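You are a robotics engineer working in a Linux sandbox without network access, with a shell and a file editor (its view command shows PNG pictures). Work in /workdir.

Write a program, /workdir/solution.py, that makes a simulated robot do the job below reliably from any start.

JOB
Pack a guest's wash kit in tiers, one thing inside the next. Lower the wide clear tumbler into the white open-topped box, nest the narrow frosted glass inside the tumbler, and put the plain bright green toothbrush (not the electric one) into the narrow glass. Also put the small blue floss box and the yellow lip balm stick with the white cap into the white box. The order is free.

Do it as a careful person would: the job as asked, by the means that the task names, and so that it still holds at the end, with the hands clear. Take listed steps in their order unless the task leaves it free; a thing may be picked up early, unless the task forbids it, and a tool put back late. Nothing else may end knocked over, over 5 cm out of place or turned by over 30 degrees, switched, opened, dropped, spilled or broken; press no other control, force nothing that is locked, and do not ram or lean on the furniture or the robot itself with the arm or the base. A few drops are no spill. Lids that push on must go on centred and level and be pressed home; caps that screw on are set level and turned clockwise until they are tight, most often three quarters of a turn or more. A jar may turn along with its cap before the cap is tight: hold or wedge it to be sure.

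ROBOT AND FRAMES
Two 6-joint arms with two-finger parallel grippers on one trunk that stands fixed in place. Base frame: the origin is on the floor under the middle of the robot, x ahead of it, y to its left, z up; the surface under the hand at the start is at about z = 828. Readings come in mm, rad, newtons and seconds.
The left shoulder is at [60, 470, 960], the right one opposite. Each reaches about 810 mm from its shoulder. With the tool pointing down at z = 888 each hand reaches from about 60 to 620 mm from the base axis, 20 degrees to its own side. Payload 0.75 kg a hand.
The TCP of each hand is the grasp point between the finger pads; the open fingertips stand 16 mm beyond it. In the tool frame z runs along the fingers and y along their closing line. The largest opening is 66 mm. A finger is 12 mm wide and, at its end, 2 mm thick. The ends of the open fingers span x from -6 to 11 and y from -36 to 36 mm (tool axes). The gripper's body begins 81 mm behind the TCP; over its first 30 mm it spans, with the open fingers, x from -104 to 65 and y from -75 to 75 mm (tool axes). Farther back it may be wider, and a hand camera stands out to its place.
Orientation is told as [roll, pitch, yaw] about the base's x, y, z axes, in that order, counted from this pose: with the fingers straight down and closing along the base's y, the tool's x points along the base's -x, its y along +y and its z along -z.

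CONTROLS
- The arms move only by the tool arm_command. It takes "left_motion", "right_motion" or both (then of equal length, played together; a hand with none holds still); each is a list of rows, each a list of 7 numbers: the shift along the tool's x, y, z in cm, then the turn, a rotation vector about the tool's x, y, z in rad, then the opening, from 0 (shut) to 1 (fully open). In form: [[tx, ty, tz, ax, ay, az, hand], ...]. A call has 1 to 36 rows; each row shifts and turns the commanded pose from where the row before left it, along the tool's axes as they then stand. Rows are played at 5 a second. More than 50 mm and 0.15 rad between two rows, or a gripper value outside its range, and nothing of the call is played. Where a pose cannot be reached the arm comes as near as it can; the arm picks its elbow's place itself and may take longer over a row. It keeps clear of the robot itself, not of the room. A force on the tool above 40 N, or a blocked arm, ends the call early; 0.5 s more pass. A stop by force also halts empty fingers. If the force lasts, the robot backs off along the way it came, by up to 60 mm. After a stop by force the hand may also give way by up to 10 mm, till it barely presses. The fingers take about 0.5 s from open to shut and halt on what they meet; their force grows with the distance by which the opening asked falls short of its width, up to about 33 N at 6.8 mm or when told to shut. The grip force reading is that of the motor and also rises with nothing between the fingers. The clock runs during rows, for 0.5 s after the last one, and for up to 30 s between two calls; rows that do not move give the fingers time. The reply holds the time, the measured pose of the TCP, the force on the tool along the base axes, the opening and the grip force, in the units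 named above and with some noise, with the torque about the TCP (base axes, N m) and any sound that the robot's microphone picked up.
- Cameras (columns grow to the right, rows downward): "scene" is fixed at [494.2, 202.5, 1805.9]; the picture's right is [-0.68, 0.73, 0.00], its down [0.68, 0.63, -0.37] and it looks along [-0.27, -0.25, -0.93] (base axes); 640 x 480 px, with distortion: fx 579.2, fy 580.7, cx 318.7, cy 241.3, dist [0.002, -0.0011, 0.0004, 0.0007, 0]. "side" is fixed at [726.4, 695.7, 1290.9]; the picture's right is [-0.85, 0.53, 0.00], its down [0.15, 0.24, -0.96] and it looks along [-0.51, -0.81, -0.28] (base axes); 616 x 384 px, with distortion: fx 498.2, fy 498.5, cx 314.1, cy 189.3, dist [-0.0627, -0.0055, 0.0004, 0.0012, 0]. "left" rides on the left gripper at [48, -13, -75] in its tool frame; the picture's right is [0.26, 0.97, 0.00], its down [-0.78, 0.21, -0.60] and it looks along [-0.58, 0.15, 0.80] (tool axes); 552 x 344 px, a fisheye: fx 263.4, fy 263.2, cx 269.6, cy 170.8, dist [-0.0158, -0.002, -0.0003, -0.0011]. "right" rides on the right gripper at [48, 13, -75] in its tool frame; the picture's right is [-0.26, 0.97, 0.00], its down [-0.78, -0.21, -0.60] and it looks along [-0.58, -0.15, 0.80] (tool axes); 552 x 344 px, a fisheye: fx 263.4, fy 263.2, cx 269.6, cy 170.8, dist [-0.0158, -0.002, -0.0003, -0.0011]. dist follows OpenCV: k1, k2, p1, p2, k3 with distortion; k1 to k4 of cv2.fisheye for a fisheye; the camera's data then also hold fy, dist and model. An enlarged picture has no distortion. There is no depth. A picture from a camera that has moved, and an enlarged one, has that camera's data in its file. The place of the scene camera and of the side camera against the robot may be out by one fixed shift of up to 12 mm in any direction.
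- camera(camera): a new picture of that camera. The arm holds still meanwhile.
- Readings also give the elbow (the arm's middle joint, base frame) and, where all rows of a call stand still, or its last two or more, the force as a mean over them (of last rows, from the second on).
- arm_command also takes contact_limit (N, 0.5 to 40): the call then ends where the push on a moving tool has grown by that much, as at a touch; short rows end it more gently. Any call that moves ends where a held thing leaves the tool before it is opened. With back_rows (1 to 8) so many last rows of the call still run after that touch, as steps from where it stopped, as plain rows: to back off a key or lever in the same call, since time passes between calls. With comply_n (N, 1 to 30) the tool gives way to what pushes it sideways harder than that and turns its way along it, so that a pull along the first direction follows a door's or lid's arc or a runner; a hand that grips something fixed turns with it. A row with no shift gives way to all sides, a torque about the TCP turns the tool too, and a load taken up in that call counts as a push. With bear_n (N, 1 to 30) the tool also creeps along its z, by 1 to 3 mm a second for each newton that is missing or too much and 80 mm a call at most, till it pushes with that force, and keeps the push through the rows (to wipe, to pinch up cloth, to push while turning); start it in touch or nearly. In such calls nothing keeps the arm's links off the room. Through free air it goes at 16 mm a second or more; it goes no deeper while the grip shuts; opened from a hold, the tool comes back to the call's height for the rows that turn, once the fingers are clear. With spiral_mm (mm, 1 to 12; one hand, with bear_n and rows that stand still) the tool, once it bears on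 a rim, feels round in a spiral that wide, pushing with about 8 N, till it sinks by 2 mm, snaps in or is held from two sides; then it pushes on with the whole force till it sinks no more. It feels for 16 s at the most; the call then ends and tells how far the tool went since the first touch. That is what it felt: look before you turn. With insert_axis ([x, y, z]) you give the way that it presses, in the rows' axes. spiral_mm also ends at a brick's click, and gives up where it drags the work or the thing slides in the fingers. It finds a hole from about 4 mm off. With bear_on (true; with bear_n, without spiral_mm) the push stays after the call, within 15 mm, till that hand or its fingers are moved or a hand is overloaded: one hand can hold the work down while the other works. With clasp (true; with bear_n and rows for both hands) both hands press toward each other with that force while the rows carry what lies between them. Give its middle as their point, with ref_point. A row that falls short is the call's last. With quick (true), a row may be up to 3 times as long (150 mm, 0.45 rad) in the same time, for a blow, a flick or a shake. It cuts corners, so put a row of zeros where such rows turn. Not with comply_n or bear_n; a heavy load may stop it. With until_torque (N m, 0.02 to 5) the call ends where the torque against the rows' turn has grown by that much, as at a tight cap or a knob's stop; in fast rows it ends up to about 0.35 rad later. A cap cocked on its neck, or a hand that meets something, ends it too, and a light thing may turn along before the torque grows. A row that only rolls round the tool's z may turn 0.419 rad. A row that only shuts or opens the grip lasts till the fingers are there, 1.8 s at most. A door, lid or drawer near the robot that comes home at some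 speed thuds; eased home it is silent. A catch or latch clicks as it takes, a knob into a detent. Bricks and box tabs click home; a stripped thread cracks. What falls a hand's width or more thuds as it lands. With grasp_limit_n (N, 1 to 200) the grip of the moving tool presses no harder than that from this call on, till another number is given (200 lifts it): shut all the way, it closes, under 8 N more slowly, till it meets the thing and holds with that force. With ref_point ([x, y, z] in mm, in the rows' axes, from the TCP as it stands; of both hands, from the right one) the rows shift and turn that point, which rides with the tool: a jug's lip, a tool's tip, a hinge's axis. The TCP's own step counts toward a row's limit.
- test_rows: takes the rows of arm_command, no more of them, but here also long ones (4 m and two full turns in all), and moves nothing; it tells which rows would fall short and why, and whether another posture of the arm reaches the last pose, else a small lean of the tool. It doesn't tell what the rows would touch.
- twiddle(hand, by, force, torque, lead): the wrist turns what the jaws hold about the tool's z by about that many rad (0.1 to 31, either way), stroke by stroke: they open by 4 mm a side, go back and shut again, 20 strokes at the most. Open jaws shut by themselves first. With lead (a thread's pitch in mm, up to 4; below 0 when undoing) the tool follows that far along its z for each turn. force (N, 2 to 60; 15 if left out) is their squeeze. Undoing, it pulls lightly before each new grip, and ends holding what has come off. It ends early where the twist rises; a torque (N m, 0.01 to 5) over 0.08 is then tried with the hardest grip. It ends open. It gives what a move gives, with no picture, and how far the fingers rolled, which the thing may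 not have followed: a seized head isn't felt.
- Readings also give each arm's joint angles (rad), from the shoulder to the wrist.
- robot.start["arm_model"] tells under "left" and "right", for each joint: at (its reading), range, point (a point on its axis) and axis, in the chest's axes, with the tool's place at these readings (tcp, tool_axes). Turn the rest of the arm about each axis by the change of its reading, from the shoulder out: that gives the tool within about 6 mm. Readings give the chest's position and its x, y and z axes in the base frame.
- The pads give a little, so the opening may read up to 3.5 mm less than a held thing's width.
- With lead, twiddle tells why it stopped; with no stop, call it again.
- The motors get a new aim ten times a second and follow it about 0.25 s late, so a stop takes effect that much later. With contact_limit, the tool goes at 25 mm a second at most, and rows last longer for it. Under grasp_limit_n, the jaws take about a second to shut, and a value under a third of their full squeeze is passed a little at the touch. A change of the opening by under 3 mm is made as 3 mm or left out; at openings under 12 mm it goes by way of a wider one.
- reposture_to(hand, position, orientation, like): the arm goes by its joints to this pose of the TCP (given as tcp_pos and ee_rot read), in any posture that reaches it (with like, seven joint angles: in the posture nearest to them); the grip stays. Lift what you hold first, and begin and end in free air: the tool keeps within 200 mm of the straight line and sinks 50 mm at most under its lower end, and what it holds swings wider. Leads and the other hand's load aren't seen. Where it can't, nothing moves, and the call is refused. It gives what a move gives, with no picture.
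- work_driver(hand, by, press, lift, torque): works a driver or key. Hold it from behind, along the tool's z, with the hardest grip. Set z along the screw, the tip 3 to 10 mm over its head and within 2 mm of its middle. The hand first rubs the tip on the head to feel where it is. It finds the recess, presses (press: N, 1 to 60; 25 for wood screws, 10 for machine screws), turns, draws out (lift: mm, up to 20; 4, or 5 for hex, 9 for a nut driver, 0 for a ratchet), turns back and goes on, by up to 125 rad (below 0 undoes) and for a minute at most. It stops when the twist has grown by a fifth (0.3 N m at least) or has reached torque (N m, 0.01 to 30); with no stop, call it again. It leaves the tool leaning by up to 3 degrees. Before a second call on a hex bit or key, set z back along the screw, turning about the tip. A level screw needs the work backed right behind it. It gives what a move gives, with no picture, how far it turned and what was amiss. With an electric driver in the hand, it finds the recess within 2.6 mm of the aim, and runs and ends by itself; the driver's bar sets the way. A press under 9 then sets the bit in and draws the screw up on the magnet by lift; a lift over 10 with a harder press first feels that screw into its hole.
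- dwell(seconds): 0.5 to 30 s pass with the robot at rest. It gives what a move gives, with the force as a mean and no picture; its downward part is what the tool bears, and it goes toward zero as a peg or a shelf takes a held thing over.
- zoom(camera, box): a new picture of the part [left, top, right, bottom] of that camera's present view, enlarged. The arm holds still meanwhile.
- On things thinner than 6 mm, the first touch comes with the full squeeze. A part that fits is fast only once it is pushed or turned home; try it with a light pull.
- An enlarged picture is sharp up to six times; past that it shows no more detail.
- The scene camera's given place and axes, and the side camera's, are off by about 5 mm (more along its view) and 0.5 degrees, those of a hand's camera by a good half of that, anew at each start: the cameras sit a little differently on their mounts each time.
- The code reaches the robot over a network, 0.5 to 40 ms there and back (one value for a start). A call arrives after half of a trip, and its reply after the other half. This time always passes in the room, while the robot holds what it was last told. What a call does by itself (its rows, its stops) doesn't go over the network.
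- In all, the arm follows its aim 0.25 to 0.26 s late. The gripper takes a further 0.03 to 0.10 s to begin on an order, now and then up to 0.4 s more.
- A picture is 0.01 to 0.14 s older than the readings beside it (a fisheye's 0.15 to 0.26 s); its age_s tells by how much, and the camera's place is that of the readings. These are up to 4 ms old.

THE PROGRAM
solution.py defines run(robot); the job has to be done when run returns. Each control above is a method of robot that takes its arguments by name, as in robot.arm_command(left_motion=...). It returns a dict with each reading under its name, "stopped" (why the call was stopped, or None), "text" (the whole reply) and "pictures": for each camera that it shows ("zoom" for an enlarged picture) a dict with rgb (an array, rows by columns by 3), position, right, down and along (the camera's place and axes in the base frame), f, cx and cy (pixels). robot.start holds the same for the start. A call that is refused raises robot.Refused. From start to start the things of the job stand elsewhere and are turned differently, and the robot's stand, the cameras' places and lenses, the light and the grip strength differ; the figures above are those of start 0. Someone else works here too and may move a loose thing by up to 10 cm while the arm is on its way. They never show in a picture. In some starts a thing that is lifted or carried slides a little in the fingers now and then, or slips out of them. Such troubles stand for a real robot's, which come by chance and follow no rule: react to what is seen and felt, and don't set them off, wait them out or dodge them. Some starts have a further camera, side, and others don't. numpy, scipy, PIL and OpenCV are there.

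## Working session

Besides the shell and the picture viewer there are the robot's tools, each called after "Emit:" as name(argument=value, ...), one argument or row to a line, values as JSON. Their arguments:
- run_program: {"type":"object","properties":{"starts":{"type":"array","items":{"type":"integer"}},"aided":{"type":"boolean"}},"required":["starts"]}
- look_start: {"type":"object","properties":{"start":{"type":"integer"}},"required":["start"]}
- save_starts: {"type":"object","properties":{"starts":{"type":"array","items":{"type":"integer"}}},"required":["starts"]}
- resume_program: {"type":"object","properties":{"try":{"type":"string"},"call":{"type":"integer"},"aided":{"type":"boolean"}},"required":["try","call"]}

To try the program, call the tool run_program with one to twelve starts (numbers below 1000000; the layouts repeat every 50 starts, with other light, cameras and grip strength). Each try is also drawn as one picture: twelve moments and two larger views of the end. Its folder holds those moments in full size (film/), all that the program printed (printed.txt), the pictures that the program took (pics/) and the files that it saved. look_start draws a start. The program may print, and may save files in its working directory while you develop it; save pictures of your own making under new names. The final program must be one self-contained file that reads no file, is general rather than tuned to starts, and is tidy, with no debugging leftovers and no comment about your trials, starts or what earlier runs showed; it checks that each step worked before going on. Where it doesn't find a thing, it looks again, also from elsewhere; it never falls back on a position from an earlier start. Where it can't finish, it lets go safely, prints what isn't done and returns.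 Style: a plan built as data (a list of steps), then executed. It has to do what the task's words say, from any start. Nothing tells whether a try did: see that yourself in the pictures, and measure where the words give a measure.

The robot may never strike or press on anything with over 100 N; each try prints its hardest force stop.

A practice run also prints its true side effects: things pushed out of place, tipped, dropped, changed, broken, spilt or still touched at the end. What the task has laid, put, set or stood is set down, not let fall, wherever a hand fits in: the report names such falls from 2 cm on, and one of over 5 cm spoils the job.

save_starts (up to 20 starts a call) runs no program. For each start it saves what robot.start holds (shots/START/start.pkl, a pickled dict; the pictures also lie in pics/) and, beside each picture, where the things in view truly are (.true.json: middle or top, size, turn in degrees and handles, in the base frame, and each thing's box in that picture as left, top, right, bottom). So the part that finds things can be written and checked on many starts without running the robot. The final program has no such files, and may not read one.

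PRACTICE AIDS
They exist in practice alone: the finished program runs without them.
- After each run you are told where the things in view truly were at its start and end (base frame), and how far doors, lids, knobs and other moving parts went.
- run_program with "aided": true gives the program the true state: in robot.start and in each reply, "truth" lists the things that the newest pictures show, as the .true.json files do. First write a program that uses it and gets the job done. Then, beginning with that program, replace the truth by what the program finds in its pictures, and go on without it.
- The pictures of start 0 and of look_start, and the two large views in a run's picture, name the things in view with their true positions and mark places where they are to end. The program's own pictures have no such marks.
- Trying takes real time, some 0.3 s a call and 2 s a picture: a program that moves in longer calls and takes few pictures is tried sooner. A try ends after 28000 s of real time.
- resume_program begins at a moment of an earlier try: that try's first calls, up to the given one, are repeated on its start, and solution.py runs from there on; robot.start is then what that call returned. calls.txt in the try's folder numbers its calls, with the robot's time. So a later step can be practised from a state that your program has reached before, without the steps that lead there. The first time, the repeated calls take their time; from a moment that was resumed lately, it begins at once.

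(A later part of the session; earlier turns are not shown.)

Emit:
run_program(
  starts=[100,101,102,103,104,105,106,107,108,109,110,111],
  aided=true,
)

```text
start 100: the program ran to its end; ended at 685 s after 471 calls; force stops 0; side effects: none; picture: runs/038_start100/film.png
truly, at the start (base frame, mm): rinsing cup middle [306.0, 235.0, 874.0], turned -5.0 degrees; brush box middle [502.0, 63.0, 890.0], turned -3.0 degrees; toothbrush glass middle [581.0, -44.0, 881.0], turned 89.0 degrees; toothbrush middle [284.0, -20.0, 833.0], turned -90.0 degrees; floss box middle [364.0, 116.0, 853.0], turned -149.0 degrees; lip balm middle [330.0, -110.0, 856.0], turned -90.0 degrees; lip balm cap middle [330.0, -110.0, 881.0], turned -90.0 degrees; cleaning sponge middle [550.0, 240.0, 843.0]; soap dispenser pump middle [638.0, 270.0, 988.0], slid to -0.0 (shut 0.0, open 14.0)
truly, at the end (base frame, mm): rinsing cup middle [526.0, 63.0, 878.0], turned -38.0 degrees; brush box middle [502.0, 66.0, 890.0], turned -3.0 degrees; toothbrush glass middle [525.0, 62.0, 897.0], turned 161.0 degrees; toothbrush middle [511.0, 69.0, 944.0], turned 93.0 degrees; floss box middle [457.0, 43.0, 857.0], turned -4.0 degrees; lip balm middle [447.0, 65.0, 860.0], turned 41.0 degrees; ultraviolet box start button middle [513.0, 390.0, 861.0], slid to -0.0 (shut 0.0, open 3.0); ultraviolet box lid middle [584.0, 470.0, 885.0], turned to -0.0 degrees (shut 0.0, open 100.0); ultraviolet box middle [566.0, 470.0, 853.0], turned -90.0 degrees; basin tap lever middle [675.0, -575.0, 1027.0], turned to -0.0 degrees (shut 0.0, open 26.0); soap dispenser pump middle [638.0, 270.0, 988.0], slid to -0.0 (shut 0.0, open 14.0); battery tester middle [580.0, 670.0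, 848.0], turned -84.0 degrees
truly, parts that move: soap dispenser pump slides from 0 (shut) to 14 (open) mm: -0 at the start, -0 to -0 on the way, -0 at the end; ultraviolet box start button slides from 0 (shut) to 3 (open) mm: -0 at the start, -0 to -0 on the way, -0 at the end; ultraviolet box lid turns from 0 (shut) to 100 (open) degrees: -0 at the start, -0 to -0 on the way, -0 at the end; basin tap lever turns from 0 (shut) to 26 (open) degrees: -0 at the start, -0 to -0 on the way, -0 at the end; battery tester test button slides from 0 (shut) to 3 (open) mm: -0 at the start, -0 to -0 on the way, -0 at the end; battery charger power switch turns from 0 (shut) to 12 (open) degrees: -0 at the start, -0 to -0 on the way, -0 at the end; top vanity drawer slides from 0 (shut) to 350 (open) mm: 0 at the start, 0 to 0 on the way, 0 at the end; middle vanity drawer slides from 0 (shut) to 350 (open) mm: 0 at the start, 0 to 0 on the way, 0 at the end
[471] The wash kit is packed.

start 101: the program ran to its end; ended at 666 s after 478 calls; force stops 0; side effects: none; picture: runs/038_start101/film.png
truly, at the start (base frame, mm): rinsing cup middle [491.0, 191.0, 874.0], turned -144.0 degrees; brush box middle [444.0, 19.0, 890.0], turned -171.0 degrees; toothbrush glass middle [541.0, -140.0, 881.0], turned 34.0 degrees; toothbrush middle [334.0, -70.0, 833.0], turned -90.0 degrees; floss box middle [324.0, 104.0, 853.0], turned 10.0 degrees; lip balm middle [380.0, -160.0, 856.0], turned -90.0 degrees; lip balm cap middle [380.0, -160.0, 881.0], turned -90.0 degrees
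truly, at the end (base frame, mm): rinsing cup middle [467.0, 25.0, 878.0], turned -123.0 degrees; brush box middle [442.0, 21.0, 890.0], turned -171.0 degrees; toothbrush glass middle [464.0, 27.0, 897.0], turned 0.0 degrees; toothbrush middle [462.0, 29.0, 946.0], turned 172.0 degrees; floss box middle [404.0, -7.0, 857.0], turned 7.0 degrees; lip balm middle [392.0, 13.0, 860.0], turned -162.0 degrees; ultraviolet box start button middle [563.0, 340.0, 861.0], slid to -0.0 (shut 0.0, open 3.0); ultraviolet box lid middle [634.0, 420.0, 885.0], turned to -0.0 degrees (shut 0.0, open 100.0); ultraviolet box middle [616.0, 420.0, 853.0], turned -90.0 degrees
truly, parts that move: ultraviolet box start button slides from 0 (shut) to 3 (open) mm: -0 at the start, -0 to -0 on the way, -0 at the end; ultraviolet box lid turns from 0 (shut) to 100 (open) degrees: -0 at the start, -0 to -0 on the way, -0 at the end; soap dispenser pump slides from 0 (shut) to 14 (open) mm: -0 at the start, -0 to -0 on the way, -0 at the end; battery tester test button slides from 0 (shut) to 3 (open) mm: -0 at the start, -0 to -0 on the way, -0 at the end; battery charger power switch turns from 0 (shut) to 12 (open) degrees: -0 at the start, -0 to -0 on the way, -0 at the end; middle vanity drawer slides from 0 (shut) to 350 (open) mm: 0 at the start, 0 to 0 on the way, 0 at the end; top vanity drawer slides from 0 (shut) to 350 (open) mm: 0 at the start, 0 to 0 on the way, 0 at the end
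[478] The wash kit is packed.

start 102: the program ran to its end; ended at 675 s after 472 calls; force stops 0; side effects: none; picture: runs/038_start102/film.png
truly, at the start (base frame, mm): rinsing cup middle [484.0, 103.0, 874.0], turned -48.0 degrees; brush box middle [472.0, -55.0, 890.0], turned 49.0 degrees; toothbrush glass middle [547.0, -195.0, 881.0], turned 126.0 degrees; toothbrush middle [334.0, -170.0, 833.0], turned -90.0 degrees; floss box middle [294.0, 94.0, 853.0], turned 154.0 degrees; lip balm middle [380.0, -260.0, 856.0], turned -90.0 degrees; lip balm cap middle [380.0, -260.0, 881.0], turned -90.0 degrees; ultraviolet box start button middle [563.0, 240.0, 861.0], slid to -0.0 (shut 0.0, open 3.0); cleaning sponge middle [600.0, 90.0, 843.0]; soap dispenser pump middle [688.0, 120.0, 988.0], slid to -0.0 (shut 0.0, open 14.0)
truly, at the end (base frame, mm): rinsing cup middle [491.0, -36.0, 878.0], turned 0.0 degrees; brush box middle [476.0, -58.0, 890.0], turned 49.0 degrees; toothbrush glass middle [490.0, -35.0, 897.0], turned -170.0 degrees; toothbrush middle [494.0, -17.0, 944.0], turned 78.0 degrees; floss box middle [433.0, -75.0, 857.0], turned -129.0 degrees; lip balm middle [449.0, -88.0, 860.0], turned -174.0 degrees; rechargeable battery middle [580.0, 600.0, 853.0], turned -80.0 degrees; rechargeable battery middle [600.0, 635.0, 853.0], turned -80.0 degrees
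truly, parts that move: ultraviolet box start button slides from 0 (shut) to 3 (open) mm: -0 at the start, -0 to -0 on the way, -0 at the end; soap dispenser pump slides from 0 (shut) to 14 (open) mm: -0 at the start, -0 to -0 on the way, -0 at the end; ultraviolet box lid turns from 0 (shut) to 100 (open) degrees: -0 at the start, -0 to -0 on the way, -0 at the end; battery tester test button slides from 0 (shut) to 3 (open) mm: -0 at the start, -0 to -0 on the way, -0 at the end; top vanity drawer slides from 0 (shut) to 350 (open) mm: 0 at the start, 0 to 0 on the way, 0 at the end; middle vanity drawer slides from 0 (shut) to 350 (open) mm: 0 at the start, 0 to 0 on the way, 0 at the end
[472] The wash kit is packed.

start 103: the program ran to its end; ended at 647 s after 448 calls; force stops 0; side effects: none; picture: runs/038_start103/film.png
truly, at the start (base frame, mm): rinsing cup middle [367.0, 171.0, 874.0], turned -68.0 degrees; brush box middle [508.0, 31.0, 890.0], turned 160.0 degrees; toothbrush glass middle [462.0, -151.0, 881.0], turned 166.0 degrees; toothbrush middle [334.0, -70.0, 833.0], turned -90.0 degrees; floss box middle [370.0, 87.0, 853.0], turned 3.0 degrees; lip balm middle [380.0, -160.0, 856.0], turned -90.0 degrees; lip balm cap middle [380.0, -160.0, 881.0], turned -90.0 degrees
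truly, at the end (base frame, mm): rinsing cup middle [515.0, 29.0, 878.0], turned 31.0 degrees; brush box middle [491.0, 38.0, 890.0], turned 160.0 degrees; toothbrush glass middle [515.0, 28.0, 897.0], turned -36.0 degrees; toothbrush middle [509.0, 45.0, 943.0], turned 113.0 degrees; floss box middle [457.0, 71.0, 857.0], turned 159.0 degrees; lip balm middle [445.0, 50.0, 860.0], turned 159.0 degrees; ultraviolet box start button middle [563.0, 340.0, 861.0], slid to -0.0 (shut 0.0, open 3.0); ultraviolet box lid middle [634.0, 420.0, 885.0], turned to -0.0 degrees (shut 0.0, open 100.0); ultraviolet box middle [616.0, 420.0, 853.0], turned -90.0 degrees
truly, parts that move: ultraviolet box start button slides from 0 (shut) to 3 (open) mm: -0 at the start, -0 to -0 on the way, -0 at the end; ultraviolet box lid turns from 0 (shut) to 100 (open) degrees: -0 at the start, -0 to -0 on the way, -0 at the end; battery tester test button slides from 0 (shut) to 3 (open) mm: -0 at the start, -0 to -0 on the way, -0 at the end; soap dispenser pump slides from 0 (shut) to 14 (open) mm: -0 at the start, -0 to -0 on the way, -0 at the end; top vanity drawer slides from 0 (shut) to 350 (open) mm: 0 at the start, 0 to 0 on the way, 0 at the end; battery charger power switch turns from 0 (shut) to 12 (open) degrees: -0 at the start, -0 to -0 on the way, -0 at the end; middle vanity drawer slides from 0 (shut) to 350 (open) mm: 0 at the start, 0 to 0 on the way, 0 at the end; basin tap lever turns from 0 (shut) to 26 (open) degrees: -0 at the start, -0 to -0 on the way, -0 at the end
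[448] The wash kit is packed.

start 104: the program ran to its end; ended at 446 s after 347 calls; force stops 0; side effects: none; picture: runs/038_start104/film.png
truly, at the start (base frame, mm): rinsing cup middle [330.0, 58.0, 874.0], turned 25.0 degrees; brush box middle [517.0, -13.0, 890.0], turned -130.0 degrees; toothbrush glass middle [417.0, -289.0, 881.0], turned 118.0 degrees; toothbrush middle [284.0, -120.0, 833.0], turned -90.0 degrees; floss box middle [286.0, -27.0, 853.0], turned 142.0 degrees; lip balm middle [330.0, -210.0, 856.0], turned -90.0 degrees; lip balm cap middle [330.0, -210.0, 881.0], turned -90.0 degrees; ultraviolet box lid middle [584.0, 370.0, 885.0], turned to -0.0 degrees (shut 0.0, open 100.0); battery tester test button middle [546.0, 566.0, 851.0], slid to -0.0 (shut 0.0, open 3.0); ultraviolet box middle [566.0, 370.0, 853.0], turned -90.0 degrees; ultraviolet box start button middle [513.0, 290.0, 861.0], slid to -0.0 (shut 0.0, open 3.0); rechargeable battery middle [530.0, 650.0, 853.0], turned -80.0 degrees; battery tester middle [580.0, 570.0, 848.0], turned -84.0 degrees; soap dispenser pump middle [638.0, 170.0, 988.0], slid to -0.0 (shut 0.0, open 14.0)
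truly, at the end (base frame, mm): rinsing cup middle [524.0, -2.0, 878.0], turned -28.0 degrees; brush box middle [508.0, -24.0, 890.0], turned -130.0 degrees; toothbrush glass middle [524.0, -3.0, 897.0], turned 14.0 degrees; toothbrush middle [518.0, 13.0, 943.0], turned 114.0 degrees; floss box middle [499.0, -72.0, 857.0], turned 50.0 degrees; lip balm middle [491.0, -47.0, 860.0], turned -40.0 degrees; battery tester test button middle [546.0, 566.0, 851.0], slid to -0.0 (shut 0.0, open 3.0); ultraviolet box lid middle [584.0, 370.0, 885.0], turned to -0.0 degrees (shut 0.0, open 100.0); ultraviolet box start button middle [513.0, 290.0, 861.0], slid to -0.0 (shut 0.0, open 3.0); ultraviolet box middle [566.0, 370.0, 853.0], turned -90.0 degrees; battery tester middle [580.0, 570.0, 848.0], turned -84.0 degrees; basin tap lever middle [675.0, -675.0, 1027.0], turned to -0.0 degrees (shut 0.0, open 26.0)
truly, parts that move: ultraviolet box lid turns from 0 (shut) to 100 (open) degrees: -0 at the start, -0 to -0 on the way, -0 at the end; battery tester test button slides from 0 (shut) to 3 (open) mm: -0 at the start, -0 to -0 on the way, -0 at the end; ultraviolet box start button slides from 0 (shut) to 3 (open) mm: -0 at the start, -0 to -0 on the way, -0 at the end; soap dispenser pump slides from 0 (shut) to 14 (open) mm: -0 at the start, -0 to -0 on the way, -0 at the end; basin tap lever turns from 0 (shut) to 26 (open) degrees: -0 at the start, -0 to -0 on the way, -0 at the end; top vanity drawer slides from 0 (shut) to 350 (open) mm: 0 at the start, 0 to 0 on the way, 0 at the end; middle vanity drawer slides from 0 (shut) to 350 (open) mm: 0 at the start, 0 to 0 on the way, 0 at the end
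[347] The wash kit is packed.

start 105: the program ran to its end; ended at 581 s after 435 calls; force stops 0; side effects: none; picture: runs/038_start105/film.png
truly, at the start (base frame, mm): rinsing cup middle [336.0, -18.0, 874.0], turned 70.0 degrees; brush box middle [553.0, 3.0, 890.0], turned -166.0 degrees; toothbrush glass middle [573.0, -166.0, 881.0], turned 111.0 degrees; toothbrush middle [334.0, -120.0, 833.0], turned -90.0 degrees; floss box middle [380.0, 163.0, 853.0], turned -132.0 degrees; lip balm middle [380.0, -210.0, 856.0], turned -90.0 degrees; lip balm cap middle [380.0, -210.0, 881.0], turned -90.0 degrees; cleaning sponge middle [600.0, 140.0, 843.0]; soap dispenser pump middle [688.0, 170.0, 988.0], slid to -0.0 (shut 0.0, open 14.0)
truly, at the end (base frame, mm): rinsing cup middle [567.0, -2.0, 878.0], turned 70.0 degrees; brush box middle [541.0, -11.0, 890.0], turned -166.0 degrees; toothbrush glass middle [572.0, -2.0, 897.0], turned -164.0 degrees; toothbrush middle [569.0, -1.0, 946.0], turned 148.0 degrees; floss box middle [495.0, 0.0, 857.0], turned 15.0 degrees; lip balm middle [502.0, -20.0, 860.0], turned 123.0 degrees; rechargeable battery middle [580.0, 650.0, 853.0], turned -80.0 degrees; ultraviolet box lid middle [634.0, 370.0, 885.0], turned to -0.0 degrees (shut 0.0, open 100.0); ultraviolet box middle [616.0, 370.0, 853.0], turned -90.0 degrees
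truly, parts that move: soap dispenser pump slides from 0 (shut) to 14 (open) mm: -0 at the start, -0 to -0 on the way, -0 at the end; ultraviolet box start button slides from 0 (shut) to 3 (open) mm: -0 at the start, -0 to -0 on the way, -0 at the end; ultraviolet box lid turns from 0 (shut) to 100 (open) degrees: -0 at the start, -0 to -0 on the way, -0 at the end; battery tester test button slides from 0 (shut) to 3 (open) mm: -0 at the start, -0 to -0 on the way, -0 at the end; basin tap lever turns from 0 (shut) to 26 (open) degrees: -0 at the start, -0 to -0 on the way, -0 at the end; top vanity drawer slides from 0 (shut) to 350 (open) mm: 0 at the start, 0 to 0 on the way, 0 at the end; middle vanity drawer slides from 0 (shut) to 350 (open) mm: 0 at the start, 0 to 0 on the way, 0 at the end
[435] The wash kit is packed.

start 106: the program ran to its end; ended at 749 s after 540 calls; force stops 0; side effects: none; picture: runs/038_start106/film.png
truly, at the start (base frame, mm): rinsing cup middle [445.0, 155.0, 874.0], turned 76.0 degrees; brush box middle [613.0, -21.0, 890.0], turned 78.0 degrees; toothbrush glass middle [500.0, -253.0, 881.0], turned 10.0 degrees; toothbrush middle [384.0, -120.0, 833.0], turned -90.0 degrees; floss box middle [367.0, 129.0, 853.0], turned -78.0 degrees; lip balm middle [430.0, -210.0, 856.0], turned -90.0 degrees; lip balm cap middle [430.0, -210.0, 881.0], turned -90.0 degrees
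truly, at the end (base frame, mm): rinsing cup middle [596.0, -11.0, 878.0], turned 113.0 degrees; brush box middle [588.0, -33.0, 890.0], turned 70.0 degrees; toothbrush glass middle [593.0, -13.0, 897.0], turned 109.0 degrees; toothbrush middle [587.0, 5.0, 945.0], turned 107.0 degrees; floss box middle [593.0, -85.0, 857.0], turned 69.0 degrees; lip balm middle [569.0, -87.0, 860.0], turned -93.0 degrees
truly, parts that move: ultraviolet box start button slides from 0 (shut) to 3 (open) mm: -0 at the start, -0 to -0 on the way, -0 at the end; soap dispenser pump slides from 0 (shut) to 14 (open) mm: -0 at the start, -0 to -0 on the way, -0 at the end; ultraviolet box lid turns from 0 (shut) to 100 (open) degrees: -0 at the start, -0 to -0 on the way, -0 at the end; battery charger power switch turns from 0 (shut) to 12 (open) degrees: -0 at the start, -0 to -0 on the way, -0 at the end; battery tester test button slides from 0 (shut) to 3 (open) mm: -0 at the start, -0 to -0 on the way, -0 at the end; middle vanity drawer slides from 0 (shut) to 350 (open) mm: 0 at the start, 0 to 0 on the way, 0 at the end; top vanity drawer slides from 0 (shut) to 350 (open) mm: 0 at the start, 0 to 0 on the way, 0 at the end
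[540] The wash kit is packed.

start 107: the program ran to its end; ended at 679 s after 472 calls; force stops 0; side effects: none; picture: runs/038_start107/film.png
truly, at the start (base frame, mm): rinsing cup middle [511.0, 195.0, 874.0], turned -46.0 degrees; brush box middle [621.0, 44.0, 890.0], turned -168.0 degrees; toothbrush glass middle [660.0, -146.0, 881.0], turned -141.0 degrees; toothbrush middle [384.0, -20.0, 833.0], turned -90.0 degrees; floss box middle [399.0, 42.0, 853.0], turned -21.0 degrees; lip balm middle [430.0, -110.0, 856.0], turned -90.0 degrees; lip balm cap middle [430.0, -110.0, 881.0], turned -90.0 degrees
truly, at the end (base frame, mm): rinsing cup middle [615.0, 64.0, 878.0], turned 27.0 degrees; brush box middle [594.0, 58.0, 890.0], turned -169.0 degrees; toothbrush glass middle [616.0, 64.0, 897.0], turned -131.0 degrees; toothbrush middle [620.0, 70.0, 946.0], turned 71.0 degrees; floss box middle [547.0, 71.0, 857.0], turned -170.0 degrees; lip balm middle [539.0, 43.0, 860.0], turned -169.0 degrees; ultraviolet box start button middle [613.0, 390.0, 861.0], slid to -0.0 (shut 0.0, open 3.0)
truly, parts that move: ultraviolet box start button slides from 0 (shut) to 3 (open) mm: -0 at the start, -0 to -0 on the way, -0 at the end; soap dispenser pump slides from 0 (shut) to 14 (open) mm: -0 at the start, -0 to -0 on the way, -0 at the end; ultraviolet box lid turns from 0 (shut) to 100 (open) degrees: -0 at the start, -0 to -0 on the way, -0 at the end; battery tester test button slides from 0 (shut) to 3 (open) mm: -0 at the start, -0 to -0 on the way, -0 at the end; middle vanity drawer slides from 0 (shut) to 350 (open) mm: 0 at the start, 0 to 0 on the way, 0 at the end; basin tap lever turns from 0 (shut) to 26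 (open) degrees: -0 at the start, -0 to -0 on the way, -0 at the end; top vanity drawer slides from 0 (shut) to 350 (open) mm: 0 at the start, 0 to 0 on the way, 0 at the end
[472] The wash kit is packed.

start 108: the program ran to its end; ended at 578 s after 412 calls; force stops 0; side effects: none; picture: runs/038_start108/film.png
truly, at the start (base frame, mm): rinsing cup middle [390.0, -21.0, 874.0], turned -66.0 degrees; brush box middle [596.0, -60.0, 890.0], turned -94.0 degrees; toothbrush glass middle [486.0, -89.0, 881.0], turned -10.0 degrees; toothbrush middle [334.0, -120.0, 833.0], turned -90.0 degrees; floss box middle [329.0, 131.0, 853.0], turned 9.0 degrees; lip balm middle [380.0, -210.0, 856.0], turned -90.0 degrees; lip balm cap middle [380.0, -210.0, 881.0], turned -90.0 degrees; ultraviolet box start button middle [563.0, 290.0, 861.0], slid to -0.0 (shut 0.0, open 3.0); cleaning sponge middle [600.0, 140.0, 843.0]; soap dispenser pump middle [688.0, 170.0, 988.0], slid to -0.0 (shut 0.0, open 14.0)
truly, at the end (base frame, mm): rinsing cup middle [591.0, -49.0, 878.0], turned -73.0 degrees; brush box middle [588.0, -77.0, 890.0], turned -95.0 degrees; toothbrush glass middle [588.0, -47.0, 897.0], turned 1.0 degrees; toothbrush middle [572.0, -46.0, 945.0], turned 115.0 degrees; floss box middle [606.0, -126.0, 857.0], turned -95.0 degrees; lip balm middle [585.0, -125.0, 860.0], turned -154.0 degrees; ultraviolet box start button middle [563.0, 290.0, 861.0], slid to -0.0 (shut 0.0, open 3.0); ultraviolet box lid middle [634.0, 370.0, 885.0], turned to -0.0 degrees (shut 0.0, open 100.0); rechargeable battery middle [580.0, 650.0, 853.0], turned -80.0 degrees; ultraviolet box middle [616.0, 370.0, 853.0], turned -90.0 degrees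; battery tester middle [630.0, 570.0, 848.0], turned -84.0 degrees
truly, parts that move: ultraviolet box start button slides from 0 (shut) to 3 (open) mm: -0 at the start, -0 to -0 on the way, -0 at the end; soap dispenser pump slides from 0 (shut) to 14 (open) mm: -0 at the start, -0 to -0 on the way, -0 at the end; ultraviolet box lid turns from 0 (shut) to 100 (open) degrees: -0 at the start, -0 to -0 on the way, -0 at the end; battery tester test button slides from 0 (shut) to 3 (open) mm: -0 at the start, -0 to -0 on the way, -0 at the end
[222] Trouble: the right arm stopped in row 5 (right hand): the held thing left the tool; the commanded pose is now the measured one
[412] The wash kit is packed.

start 109: the program ran to its end; ended at 1004 s after 683 calls; force stops 0; side effects: none; picture: runs/038_start109/film.png
truly, at the start (base frame, mm): rinsing cup middle [396.0, 232.0, 874.0], turned -17.0 degrees; brush box middle [540.0, 64.0, 890.0], turned 162.0 degrees; toothbrush glass middle [486.0, -181.0, 881.0], turned 138.0 degrees; toothbrush middle [334.0, -70.0, 833.0], turned -90.0 degrees; floss box middle [286.0, 144.0, 853.0], turned 98.0 degrees; lip balm middle [380.0, -160.0, 856.0], turned -90.0 degrees; lip balm cap middle [380.0, -160.0, 881.0], turned -90.0 degrees
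truly, at the end (base frame, mm): rinsing cup middle [336.0, 489.0, 874.0], turned 33.0 degrees; brush box middle [540.0, 66.0, 890.0], turned 153.0 degrees; toothbrush glass middle [486.0, -181.0, 881.0], turned 138.0 degrees; toothbrush middle [334.0, -70.0, 833.0], turned -90.0 degrees; floss box middle [513.0, 105.0, 857.0], turned 153.0 degrees; lip balm middle [502.0, 86.0, 860.0], turned 176.0 degrees; ultraviolet box lid middle [634.0, 420.0, 885.0], turned to -0.0 degrees (shut 0.0, open 100.0); ultraviolet box middle [616.0, 420.0, 853.0], turned -90.0 degrees
truly, parts that move: ultraviolet box start button slides from 0 (shut) to 3 (open) mm: -0 at the start, -0 to -0 on the way, -0 at the end; ultraviolet box lid turns from 0 (shut) to 100 (open) degrees: -0 at the start, -0 to -0 on the way, -0 at the end; soap dispenser pump slides from 0 (shut) to 14 (open) mm: -0 at the start, -0 to -0 on the way, -0 at the end; battery tester test button slides from 0 (shut) to 3 (open) mm: -0 at the start, -0 to -0 on the way, -0 at the end; battery charger power switch turns from 0 (shut) to 12 (open) degrees: -0 at the start, -0 to -0 on the way, -0 at the end; electric toothbrush power button slides from 0 (shut) to 3 (open) mm: -0 at the start, -0 to -0 on the way, -0 at the end; basin tap lever turns from 0 (shut) to 26 (open) degrees: -0 at the start, -0 to -0 on the way, -0 at the end
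[122] Trouble: the tumbler caught on a rim
[138] Trouble: the tumbler caught on a rim
[194] Trouble: the tumbler caught on a rim
[210] Trouble: the tumbler caught on a rim
[265] Trouble: the tumbler caught on a rim
[285] Trouble: the tumbler caught on a rim
[345] Trouble: the tumbler caught on a rim
[361] Trouble: the tumbler caught on a rim
[405] Trouble: the white box is not where it was
[453] Trouble: there is no room to put the floss box into the white box
[454] Trouble: there is no room to put the floss box into the white box
[683] Not done: put the tumbler into the white box; put the narrow glass into the tumbler; put the toothbrush into the narrow glass

start 110: the program ran to its end; ended at 636 s after 460 calls; force stops 0; side effects: none; picture: runs/038_start110/film.png
truly, at the start (base frame, mm): rinsing cup middle [372.0, 43.0, 874.0], turned -81.0 degrees; brush box middle [569.0, -44.0, 890.0], turned -155.0 degrees; toothbrush glass middle [439.0, -171.0, 881.0], turned -42.0 degrees; toothbrush middle [334.0, -70.0, 833.0], turned -90.0 degrees; floss box middle [342.0, 146.0, 853.0], turned -91.0 degrees; lip balm middle [380.0, -160.0, 856.0], turned -90.0 degrees; lip balm cap middle [380.0, -160.0, 881.0], turned -90.0 degrees
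truly, at the end (base frame, mm): rinsing cup middle [582.0, -43.0, 878.0], turned -80.0 degrees; brush box middle [556.0, -56.0, 890.0], turned -155.0 degrees; toothbrush glass middle [581.0, -42.0, 897.0], turned 74.0 degrees; toothbrush middle [579.0, -35.0, 946.0], turned 113.0 degrees; floss box middle [508.0, -54.0, 857.0], turned 25.0 degrees; lip balm middle [512.0, -78.0, 860.0], turned 166.0 degrees; ultraviolet box start button middle [563.0, 340.0, 861.0], slid to -0.0 (shut 0.0, open 3.0); ultraviolet box lid middle [634.0, 420.0, 885.0], turned to -0.0 degrees (shut 0.0, open 100.0); ultraviolet box middle [616.0, 420.0, 853.0], turned -90.0 degrees
truly, parts that move: ultraviolet box start button slides from 0 (shut) to 3 (open) mm: -0 at the start, -0 to -0 on the way, -0 at the end; ultraviolet box lid turns from 0 (shut) to 100 (open) degrees: -0 at the start, -0 to -0 on the way, -0 at the end; soap dispenser pump slides from 0 (shut) to 14 (open) mm: -0 at the start, -0 to -0 on the way, -0 at the end; battery tester test button slides from 0 (shut) to 3 (open) mm: -0 at the start, -0 to -0 on the way, -0 at the end; basin tap lever turns from 0 (shut) to 26 (open) degrees: -0 at the start, -0 to -0 on the way, -0 at the end; top vanity drawer slides from 0 (shut) to 350 (open) mm: 0 at the start, 0 to 0 on the way, 0 at the end; middle vanity drawer slides from 0 (shut) to 350 (open) mm: 0 at the start, 0 to 0 on the way, 0 at the end
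[460] The wash kit is packed.

start 111: the program ran to its end; ended at 677 s after 483 calls; force stops 0; side effects: none; picture: runs/038_start111/film.png
truly, at the start (base frame, mm): rinsing cup middle [539.0, 180.0, 874.0], turned 94.0 degrees; brush box middle [587.0, 48.0, 890.0], turned -2.0 degrees; toothbrush glass middle [515.0, -216.0, 881.0], turned -68.0 degrees; toothbrush middle [384.0, -20.0, 833.0], turned -90.0 degrees; floss box middle [468.0, 260.0, 853.0], turned -19.0 degrees; lip balm middle [430.0, -110.0, 856.0], turned -90.0 degrees; lip balm cap middle [430.0, -110.0, 881.0], turned -90.0 degrees
truly, at the end (base frame, mm): rinsing cup middle [606.0, 46.0, 878.0], turned 105.0 degrees; brush box middle [581.0, 45.0, 890.0], turned -2.0 degrees; toothbrush glass middle [608.0, 46.0, 897.0], turned 156.0 degrees; toothbrush middle [595.0, 54.0, 943.0], turned 88.0 degrees; floss box middle [540.0, 68.0, 857.0], turned 0.0 degrees; lip balm middle [528.0, 48.0, 860.0], turned -179.0 degrees; ultraviolet box start button middle [613.0, 390.0, 861.0], slid to -0.0 (shut 0.0, open 3.0)
truly, parts that move: ultraviolet box start button slides from 0 (shut) to 3 (open) mm: -0 at the start, -0 to -0 on the way, -0 at the end; soap dispenser pump slides from 0 (shut) to 14 (open) mm: -0 at the start, -0 to -0 on the way, -0 at the end; ultraviolet box lid turns from 0 (shut) to 100 (open) degrees: -0 at the start, -0 to -0 on the way, -0 at the end; battery tester test button slides from 0 (shut) to 3 (open) mm: -0 at the start, -0 to -0 on the way, -0 at the end; battery charger power switch turns from 0 (shut) to 12 (open) degrees: -0 at the start, -0 to -0 on the way, -0 at the end; middle vanity drawer slides from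 0 (shut) to 350 (open) mm: 0 at the start, 0 to 0 on the way, 0 at the end; top vanity drawer slides from 0 (shut) to 350 (open) mm: 0 at the start, 0 to 0 on the way, 0 at the end
[483] The wash kit is packed.
```

```bash
cd /workdir; awk -F'[][ ]' '$2>=28 && $2<=140' runs/038_start109/log.txt | cut -c1-210
```

```text
[28 58s] >> Plan: set the tumbler aside; bring the white box within reach; put the tumbler into the white box; put the floss box into the white box; move the lip balm to where it is easier to take; put the lip 
[28 58s] PICK tumbler left lean 0 cost 5.6 from [397.4 230.4 828. ] to [340. 460. 828.]
[30 58s]   fit s flo:1.0/0.87 jump 0.1 
[31 88s]   fingers 29 -> 29.0
[33 92s]   fit l box:0.4/0.88 tum:0.9/0.96 flo:0.6/0.67 bru:0.6/0.47? jump 1.0 
[35 94s]   fit l box:0.3/0.81 tum:0.8/0.94 flo:0.6/0.60 bal:0.6/0.59 jump 1.6 
[36 95s]   settle [ 0.2 -0.4  1. ] 0.4
[37 95s]   fit l box:0.3/0.81 tum:0.7/0.86 flo:0.6/0.50? bal:0.5/0.58 jump 0.6 
[39 98s]   lower [ 1.  -0.   1.3] F [3.4, -2.4, 6.6]
[40 99s]   settle [ 0.1 -0.9 -0. ] 0.2
[41 100s]   fingers 0 -> 2.9
[43 102s]   fit l tum:0.6/0.89 gla:1.0/0.44? flo:0.5/0.56 bal:0.6/0.85 bru:0.5/0.52? jump 1.4  held [397.4 229.1 889.6] tilt 1.7 true [396.0, 232.0, 889.0] 1
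[43 102s] PLACE set the tumbler aside
[45 106s]   fit l tum:0.7/0.60 flo:0.8/0.91 bru:0.2/0.86? jump 1.1  held [367.8 395.7 897. ] tilt 1.0 true [368.0, 399.0, 897.0] 3
[48 108s]   fit s flo:1.0/0.85 jump 0.1 
[49 108s]   fit l tum:0.8/0.42? jump 0.0  held [340.8 458.6 896. ] tilt 0.8 true [341.0, 461.0, 895.0] 3
[49 108s]   fit l tum:0.8/0.44? jump 0.0  held [340.8 458.6 896. ] tilt 0.8 true [341.0, 461.0, 895.0] 3
[49 108s]   fit l tum:0.8/0.58 jump 5.8  held [344.5 457.5 891.7] tilt 3.8 true [341.0, 461.0, 895.0] 3
[50 110s]   settle [0.3 1.  0.3] 0.3
[51 110s]   fit l tum:0.7/0.45? jump 0.0  held [341.  460.1 891.4] tilt 0.1 true [341.0, 463.0, 891.0] 4
[51 110s]   fit l tum:0.7/0.45? jump 0.0  held [341.  460.1 891.4] tilt 0.1 true [341.0, 463.0, 891.0] 4
[51 110s]   fit l tum:0.7/0.51? jump 0.0  held [341.  460.1 891.4] tilt 0.1 true [341.0, 463.0, 891.0] 4
[52 111s]   settle [-0.5  1.4  0.1] 0.2
[53 112s]   lower [ 0.3 -1.4  1.2] F [2.5, 1.4, 4.9]
[57 117s]   lower [4.4 0.3 6.3] F [0.7, -0.1, 12.8]
[57 117s] LETGO tumbler [346.5 459.7 825.4]
[58 118s]   fingers 29 -> 29.2
[60 120s]   fit l box:0.4/0.58 tum:0.7/0.77 bru:0.5/0.86 jump 1.3 
[60 120s] PICK box left lean 30 cost 2.6 from [542.   61.6 828. ] to [460. 380. 828.]
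[62 120s]   fit s flo:1.0/0.87 jump 0.1 
[63 122s]   fingers 25 -> 25.4
[65 127s]   fit l box:0.4/0.86 jump 0.6 
[66 127s]   fit s box:0.7/0.93 jump 0.4 
[68 128s]   fit l box:0.3/0.97 jump 0.5 
[69 128s]   fit s box:0.5/1.00 jump 0.2 
[70 130s]   settle [ 0.2 -0.4  1.2] 0.3
[71 130s]   fit l box:0.3/0.97 jump 0.3 
[72 130s]   fit s box:0.6/1.00 jump 0.1 
[74 133s]   lower [-1.  -0.8  1.8] F [2.2, -3.1, 6.2]
[76 135s]   settle [0.4 0.5 0.1] 0.3
[77 136s]   fingers 0 -> 3.5
[79 138s]   fit l box:0.2/0.42? jump 0.0  held [538.9  61.8 896.5] tilt 0.7 true [538.0, 64.0, 896.0] 1
[80 138s]   fit s box:0.6/0.98 jump 0.6  held [539.2  62.  896. ] tilt 1.2 true [538.0, 64.0, 896.0] 1
[80 138s] PLACE bring the white box within reach
[83 146s]   fit l box:0.2/0.90? jump 0.0  held [451.7 298.7 908.6] tilt 0.6 true [450.0, 301.0, 908.0] 1
[84 146s]   fit s box:0.7/0.76 jump 0.7  held [451.1 298.6 908.8] tilt 0.1 true [450.0, 301.0, 908.0] 1
[87 150s]   lower [-0.1  0.4  1.6] F [2.1, -0.1, 4.3]
[91 154s]   lower [ 1.6 -0.9  8.5] F [5.6, 2.2, 14.6]
[91 154s] LETGO box [462.3 378.5 827.6]
[92 156s]   fingers 25 -> 24.4
[94 158s]   fit l box:0.4/0.97 gla:1.0/0.45? flo:0.5/0.72 jump 1.2 
[94 158s] PICK tumbler left lean 0 cost 3.3 from [346.3 459.6 828. ] to [460.3 352.5 832. ]
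[96 160s]   fingers 29 -> 28.5
[98 165s]   fit l box:0.7/0.13! tum:0.8/0.96 jump 0.6 
[100 167s]   fit l box:0.5/0.11? tum:0.8/0.92 jump 0.2 
[101 168s]   settle [0.1 0.  0.1] 0.2
[102 168s]   fit l box:0.5/0.12? tum:0.8/0.89 jump 0.1 
[104 171s]   lower [ 0.9 -1.1  1.3] F [1.2, -0.8, 6.7]
[105 172s]   settle [ 0.4 -1.2  0.3] 0.2
[106 173s]   fingers 0 -> 3.1
[108 174s]   fit l box:0.4/0.12? tum:0.6/0.84 jump 1.2  held [346.3 460.2 889. ] tilt 1.6 true [344.0, 464.0, 889.0] 1
[108 174s] PLACE put the tumbler into the white box
[108 174s]   low until [358.  496.8 926.7] of [ 466.5  389.5 1059.6]
[110 179s]   fit l box:0.8/0.16? tum:0.6/0.81 jump 0.7  held [ 420.4  402.2 1027.3] tilt 1.0 true [418.0, 406.0, 1028.0] 2
[110 179s]   fit l box:0.8/0.14? jump 0.0 
[110 179s]   fit l box:0.9/0.27? jump 0.0 
[113 181s]   fit s flo:1.0/0.93 jump 0.0 
[114 181s]   fit l box:0.7/0.20? tum:0.6/0.87 jump 0.7  held [ 460.5  351.5 1021.3] tilt 1.0 true [457.0, 356.0, 1022.0] 3
[114 181s]   fit l box:0.7/0.23? jump 0.0 
[114 181s]   fit l box:0.6/0.32? jump 0.0 
[115 183s]   settle [-0.2 -0.7  1.1] 0.5
[116 183s]   fit l box:0.7/0.21? tum:0.6/0.89 jump 0.2  held [ 460.3  351.5 1016. ] tilt 0.2 true [457.0, 356.0, 1017.0] 3
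[116 183s]   fit l box:0.7/0.21? jump 0.0 
[116 183s]   fit l box:0.8/0.32? jump 0.0 
[117 185s]   settle [-0.4  0.2  0.3] 0.4
[122 191s]   lower [ 0.   0.5 10.7] F [2.3, 0.1, 25.4]
[122 191s] >> Trouble: the tumbler caught on a rim
[124 191s]   fit s flo:1.0/0.91 jump 0.0 
[124 191s] PLACE put the tumbler into the white box
[127 192s]   fit s flo:1.0/0.91 jump 0.0 
[127 192s]   low until [ 466.6  390.1 1036.4] of [ 466.4  389.7 1060.8]
[130 194s]   fit s flo:1.0/0.89 jump 0.0 
[131 194s]   fit l box:0.7/0.26? tum:0.6/0.87 jump 0.2  held [ 459.7  352.5 1019.1] tilt 0.3 true [456.0, 357.0, 1020.0] 4
[131 194s]   fit l box:0.7/0.26? jump 0.0 
[131 194s]   fit l box:0.8/0.32? jump 0.0 
[132 195s]   settle [ 0.4 -0.1 -0.6] 0.3
[133 195s]   fit l box:0.7/0.28? tum:0.6/0.86 jump 0.3  held [ 460.2  352.1 1014.5] tilt 0.6 true [456.0, 356.0, 1015.0] 4
[133 195s]   fit l box:0.7/0.26? jump 0.0 
[133 195s]   fit l box:0.8/0.30? jump 0.0 
[134 197s]   settle [ 0.1 -0.  -0.8] 0.2
[138 202s]   lower [-0.1  0.1 10.8] F [9.0, 0.0, 29.3]
[138 202s] >> Trouble: the tumbler caught on a rim
[140 202s]   fit s flo:1.0/0.91 jump 0.0 
[140 202s] PLACE set the tumbler aside
```

```bash
cd /workdir; cat mont.py; ls runs/038_start109 | head -5; python3 mont.py v/a.png 2 800 runs/038_start109/f094.jpg runs/038_start109/f098.jpg runs/038_start109/f110.jpg runs/038_start109/f116.jpg; awk -F'[][ ]' '$2>=140 && $2<=460' runs/038_start109/log.txt | grep -vE "settle|fingers|lower|low until" | grep -E "box|>>" | cut -c1-150 | head -120
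```

```text
import sys,cv2,numpy as np
def mont(ims,cols,out,w=None):
    if w: ims=[cv2.resize(i,(w,int(i.shape[0]*w/i.shape[1])),interpolation=cv2.INTER_AREA if w<i.shape[1] else cv2.INTER_CUBIC) for i in ims]
    H=max(i.shape[0] for i in ims);W=max(i.shape[1] for i in ims)
    rows=(len(ims)+cols-1)//cols
    m=np.zeros((H*rows,W*cols,3),np.uint8)
    for k,i in enumerate(ims):
        if i.ndim==2: i=cv2.cvtColor(i,cv2.COLOR_GRAY2BGR)
        m[k//cols*H:k//cols*H+i.shape[0],k%cols*W:k%cols*W+i.shape[1]]=i
    cv2.imwrite(out,m)
if __name__=='__main__':
    out,cols,w=sys.argv[1],int(sys.argv[2]),int(sys.argv[3])
    ims=[]
    for f in sys.argv[4:]:
        i=cv2.imread(f); cv2.putText(i,f.split('/')[-1][:-4],(5,18),0,0.6,(0,255,255),2); ims.append(i)
    mont(ims,cols,out,w or None)
calls.txt
f004.jpg
f005.jpg
f006.jpg
f008.jpg
[142 208s]   fit l box:0.7/0.40? tum:0.7/0.85 jump 0.2  held [438.7 218.9 971.6] tilt 0.6 true [435.0, 223.0, 973.0] 4
[146 210s]   fit l box:0.7/0.38? tum:0.7/0.82 jump 0.2  held [439.6 219.3 899.8] tilt 0.3 true [437.0, 224.0, 901.0] 4
[148 212s]   fit l box:0.6/0.45? tum:0.6/0.84 jump 0.1  held [440.5 219.6 892.1] tilt 0.2 true [438.0, 224.0, 893.0] 3
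[160 225s]   fit l box:0.7/0.35? tum:0.8/0.96 jump 2.9 
[163 231s] >> Plan: put the tumbler into the white box; put the floss box into the white box; move the lip balm to where it is easier to take; put the
[168 248s]   fit l box:0.6/0.43? tum:1.0/0.92 jump 0.7 
[170 250s]   fit l box:0.4/0.33? tum:0.8/0.90 jump 0.3 
[172 252s]   fit l box:0.4/0.55? tum:0.7/0.95 jump 0.5 
[179 259s]   fit l box:0.2/0.82? tum:0.6/0.89 jump 1.2  held [440.9 222.4 887.5] tilt 2.2 true [436.0, 225.0, 888.0] 1
[179 259s] PLACE put the tumbler into the white box
[182 268s]   fit l box:0.6/0.22? tum:0.8/0.72 jump 0.3  held [ 464.8  299.8 1046.4] tilt 1.2 true [460.0, 304.0, 1047.0] 3
[182 268s]   fit l box:0.6/0.21? jump 0.0 
[182 268s]   fit l box:0.8/0.17! jump 0.0 
[186 272s]   fit l box:0.7/0.28? tum:0.7/0.82 jump 0.4  held [ 458.8  353.2 1018.4] tilt 0.1 true [454.0, 358.0, 1019.0] 3
[186 272s]   fit l box:0.7/0.28? jump 0.0 
[186 272s]   fit l box:0.8/0.32? jump 0.0 
[188 274s]   fit l box:0.6/0.24? tum:0.6/0.84 jump 0.3  held [ 461.3  351.2 1014.2] tilt 0.4 true [457.0, 356.0, 1015.0] 3
[188 274s]   fit l box:0.6/0.24? jump 0.0 
[188 274s]   fit l box:0.8/0.29? jump 0.0 
[194 281s] >> Trouble: the tumbler caught on a rim
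[196 281s] PLACE put the tumbler into the white box
[203 284s]   fit l box:0.7/0.28? tum:0.6/0.82 jump 0.3  held [ 459.6  352.9 1022.9] tilt 0.2 true [455.0, 358.0, 1024.0] 4
[203 284s]   fit l box:0.7/0.28? jump 0.0 
[203 284s]   fit l box:0.9/0.30? jump 0.0 
[205 286s]   fit l box:0.7/0.28? tum:0.6/0.84 jump 0.4  held [ 461.   352.7 1015. ] tilt 0.3 true [457.0, 357.0, 1016.0] 4
[205 286s]   fit l box:0.7/0.28? jump 0.0 
[205 286s]   fit l box:0.8/0.29? jump 0.0 
[210 293s] >> Trouble: the tumbler caught on a rim
[214 299s]   fit l box:0.7/0.41? tum:0.6/0.82 jump 0.2  held [438.  219.3 970.7] tilt 0.6 true [434.0, 224.0, 972.0] 4
[218 301s]   fit l box:0.7/0.41? tum:0.7/0.79 jump 0.2  held [440.3 218.3 898.9] tilt 0.5 true [437.0, 223.0, 900.0] 4
[220 303s]   fit l box:0.6/0.46? tum:0.7/0.79 jump 0.1  held [440.8 220.6 890. ] tilt 0.2 true [437.0, 226.0, 891.0] 4
[229 313s]   fit l box:0.7/0.38? tum:0.7/0.95 jump 4.0 
[232 318s] >> Plan: put the tumbler into the white box; put the floss box into the white box; move the lip balm to where it is easier to take; put the
[238 341s]   fit l box:0.3/0.04? tum:0.9/0.87 flo:0.8/0.41? bal:0.2/0.82? bru:0.4/0.73 jump 1.8 
[249 351s] PLACE put the tumbler into the white box
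[252 364s]   fit l box:0.6/0.05? tum:0.7/0.85 gla:1.0/0.00! flo:1.0/0.61 bal:1.0/0.72 bru:1.0/0.55? jump 0.8  held [ 439.8  307.9 1042.5] tilt 1.1 tru
[252 364s]   fit l box:0.6/0.05? jump 0.0 
[252 364s]   fit l box:0.6/0.11? jump 0.0 
[257 369s]   fit l box:0.7/0.21? tum:0.7/0.85 jump 0.7  held [ 463.2  353.5 1021. ] tilt 1.9 true [458.0, 358.0, 1021.0] 4
[257 369s]   fit l box:0.7/0.24? jump 0.0 
[257 369s]   fit l box:0.7/0.33? jump 0.0 
[260 372s]   fit l box:0.7/0.23? tum:0.7/0.88 jump 0.5  held [ 461.2  351.5 1015.4] tilt 0.6 true [456.0, 356.0, 1016.0] 4
[260 372s]   fit l box:0.7/0.23? jump 0.0 
[260 372s]   fit l box:0.8/0.19? jump 0.0 
[265 378s] >> Trouble: the tumbler caught on a rim
[267 378s] PLACE put the tumbler into the white box
[274 381s]   fit l box:0.7/0.22? tum:0.7/0.82 jump 0.4  held [ 459.9  352.8 1019.2] tilt 0.6 true [455.0, 358.0, 1020.0] 4
[274 381s]   fit l box:0.7/0.24? jump 0.0 
[274 381s]   fit l box:0.8/0.25? jump 0.0 
[279 386s]   fit l box:0.7/0.24? tum:0.7/0.81 jump 0.3  held [ 462.4  350.6 1016.9] tilt 0.5 true [457.0, 356.0, 1018.0] 3
[279 386s]   fit l box:0.7/0.25? jump 0.0 
[279 386s]   fit l box:0.6/0.38? jump 0.0 
[285 394s] >> Trouble: the tumbler caught on a rim
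[289 399s]   fit l box:0.9/0.31! tum:0.7/0.85 jump 0.3  held [458.4 197.9 961.4] tilt 0.4 true [454.0, 204.0, 962.0] 3
[293 401s]   fit l box:0.6/0.16! tum:0.7/0.85 jump 0.2  held [459.  199.9 898.5] tilt 0.6 true [455.0, 206.0, 900.0] 4
[295 403s]   fit l box:0.6/0.19! tum:0.7/0.81 jump 0.1  held [460.7 200.9 891.8] tilt 0.3 true [457.0, 206.0, 893.0] 4
[307 416s]   fit l box:0.5/0.07! tum:0.8/0.94 jump 3.3 
[310 422s] >> Plan: put the tumbler into the white box; put the floss box into the white box; move the lip balm to where it is easier to take; put the
[328 451s] PLACE put the tumbler into the white box
[333 459s]   fit l box:0.6/0.18? tum:0.6/0.89 bal:0.2/0.40? bru:0.6/0.75 jump 2.2  held [ 459.7  297.8 1040.5] tilt 0.7 true [455.0, 303.0, 1041.0] 2
[333 459s]   fit l box:0.6/0.18? jump 0.0 
[333 459s]   fit l box:0.7/0.15? jump 0.0 
[337 462s]   fit l box:0.7/0.25? tum:0.6/0.87 jump 0.6  held [ 462.3  352.1 1020.1] tilt 0.3 true [457.0, 357.0, 1020.0] 2
[337 462s]   fit l box:0.7/0.25? jump 0.0 
[337 462s]   fit l box:0.6/0.42? jump 0.0 
[340 465s]   fit l box:0.7/0.31? tum:0.6/0.84 jump 0.3  held [ 461.5  350.2 1015.3] tilt 0.3 true [456.0, 355.0, 1016.0] 3
[340 465s]   fit l box:0.7/0.31? jump 0.0 
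[340 465s]   fit l box:0.7/0.31? jump 0.0 
[345 472s] >> Trouble: the tumbler caught on a rim
[347 472s] PLACE put the tumbler into the white box
[354 475s]   fit l box:0.7/0.28? tum:0.7/0.85 jump 0.5  held [ 460.1  349.6 1017.9] tilt 1.6 true [455.0, 355.0, 1018.0] 4
[354 475s]   fit l box:0.7/0.25? jump 0.0 
[354 475s]   fit l box:0.8/0.24? jump 0.0 
[356 477s]   fit l box:0.6/0.26? tum:0.7/0.80 jump 0.2  held [ 461.5  351.5 1013.7] tilt 0.1 true [456.0, 356.0, 1014.0] 3
[356 477s]   fit l box:0.6/0.26? jump 0.0 
[356 477s]   fit l box:0.6/0.40? jump 0.0 
[361 483s] >> Trouble: the tumbler caught on a rim
[365 488s]   fit l box:0.9/0.29! tum:0.7/0.85 jump 0.5  held [459.2 198.7 959.1] tilt 0.5 true [454.0, 204.0, 960.0] 4
[369 490s]   fit l box:0.6/0.18! tum:0.7/0.85 jump 0.5  held [457.9 199.7 893.5] tilt 2.3 true [454.0, 205.0, 894.0] 5
[372 493s]   fit l box:0.6/0.16! tum:0.7/0.85 jump 0.2  held [459.2 200.4 891.1] tilt 0.5 true [455.0, 206.0, 891.0] 3
[381 503s]   fit l box:0.5/0.02! tum:0.7/0.91 jump 3.2 
[384 509s] >> Plan: put the floss box into the white box; move the lip balm to where it is easier to take; put the lip balm into the white box; set th
[400 546s] PLACE put the floss box into the white box
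[405 562s]   fit l box:0.7/0.13! tum:0.2/1.00? flo:1.0/0.80 jump 0.3  held [ 449.6  280.7 1023.1] tilt 7.3 true [446.0, 284.0, 1023.0] 9
[405 562s]   fit l box:0.7/0.13! jump 0.0 
[405 562s]   fit l box:0.7/0.20! jump 0.0 
[405 562s] >> Trouble: the white box is not where it was
[411 577s] PLACE put the floss box back
[435 615s]   fit l box:0.8/0.87 jump 0.5 
[437 625s] >> Plan: put the floss box into the white box; move the lip balm to where it is easier to take; put the lip balm into the white box; set th
[453 662s] PLACE put the floss box into the white box
[453 662s] >> Trouble: there is no room to put the floss box into the white box
[454 662s] PLACE put the floss box into the white box
[454 662s] >> Trouble: there is no room to put the floss box into the white box
[455 662s] PLACE set the floss box aside
```

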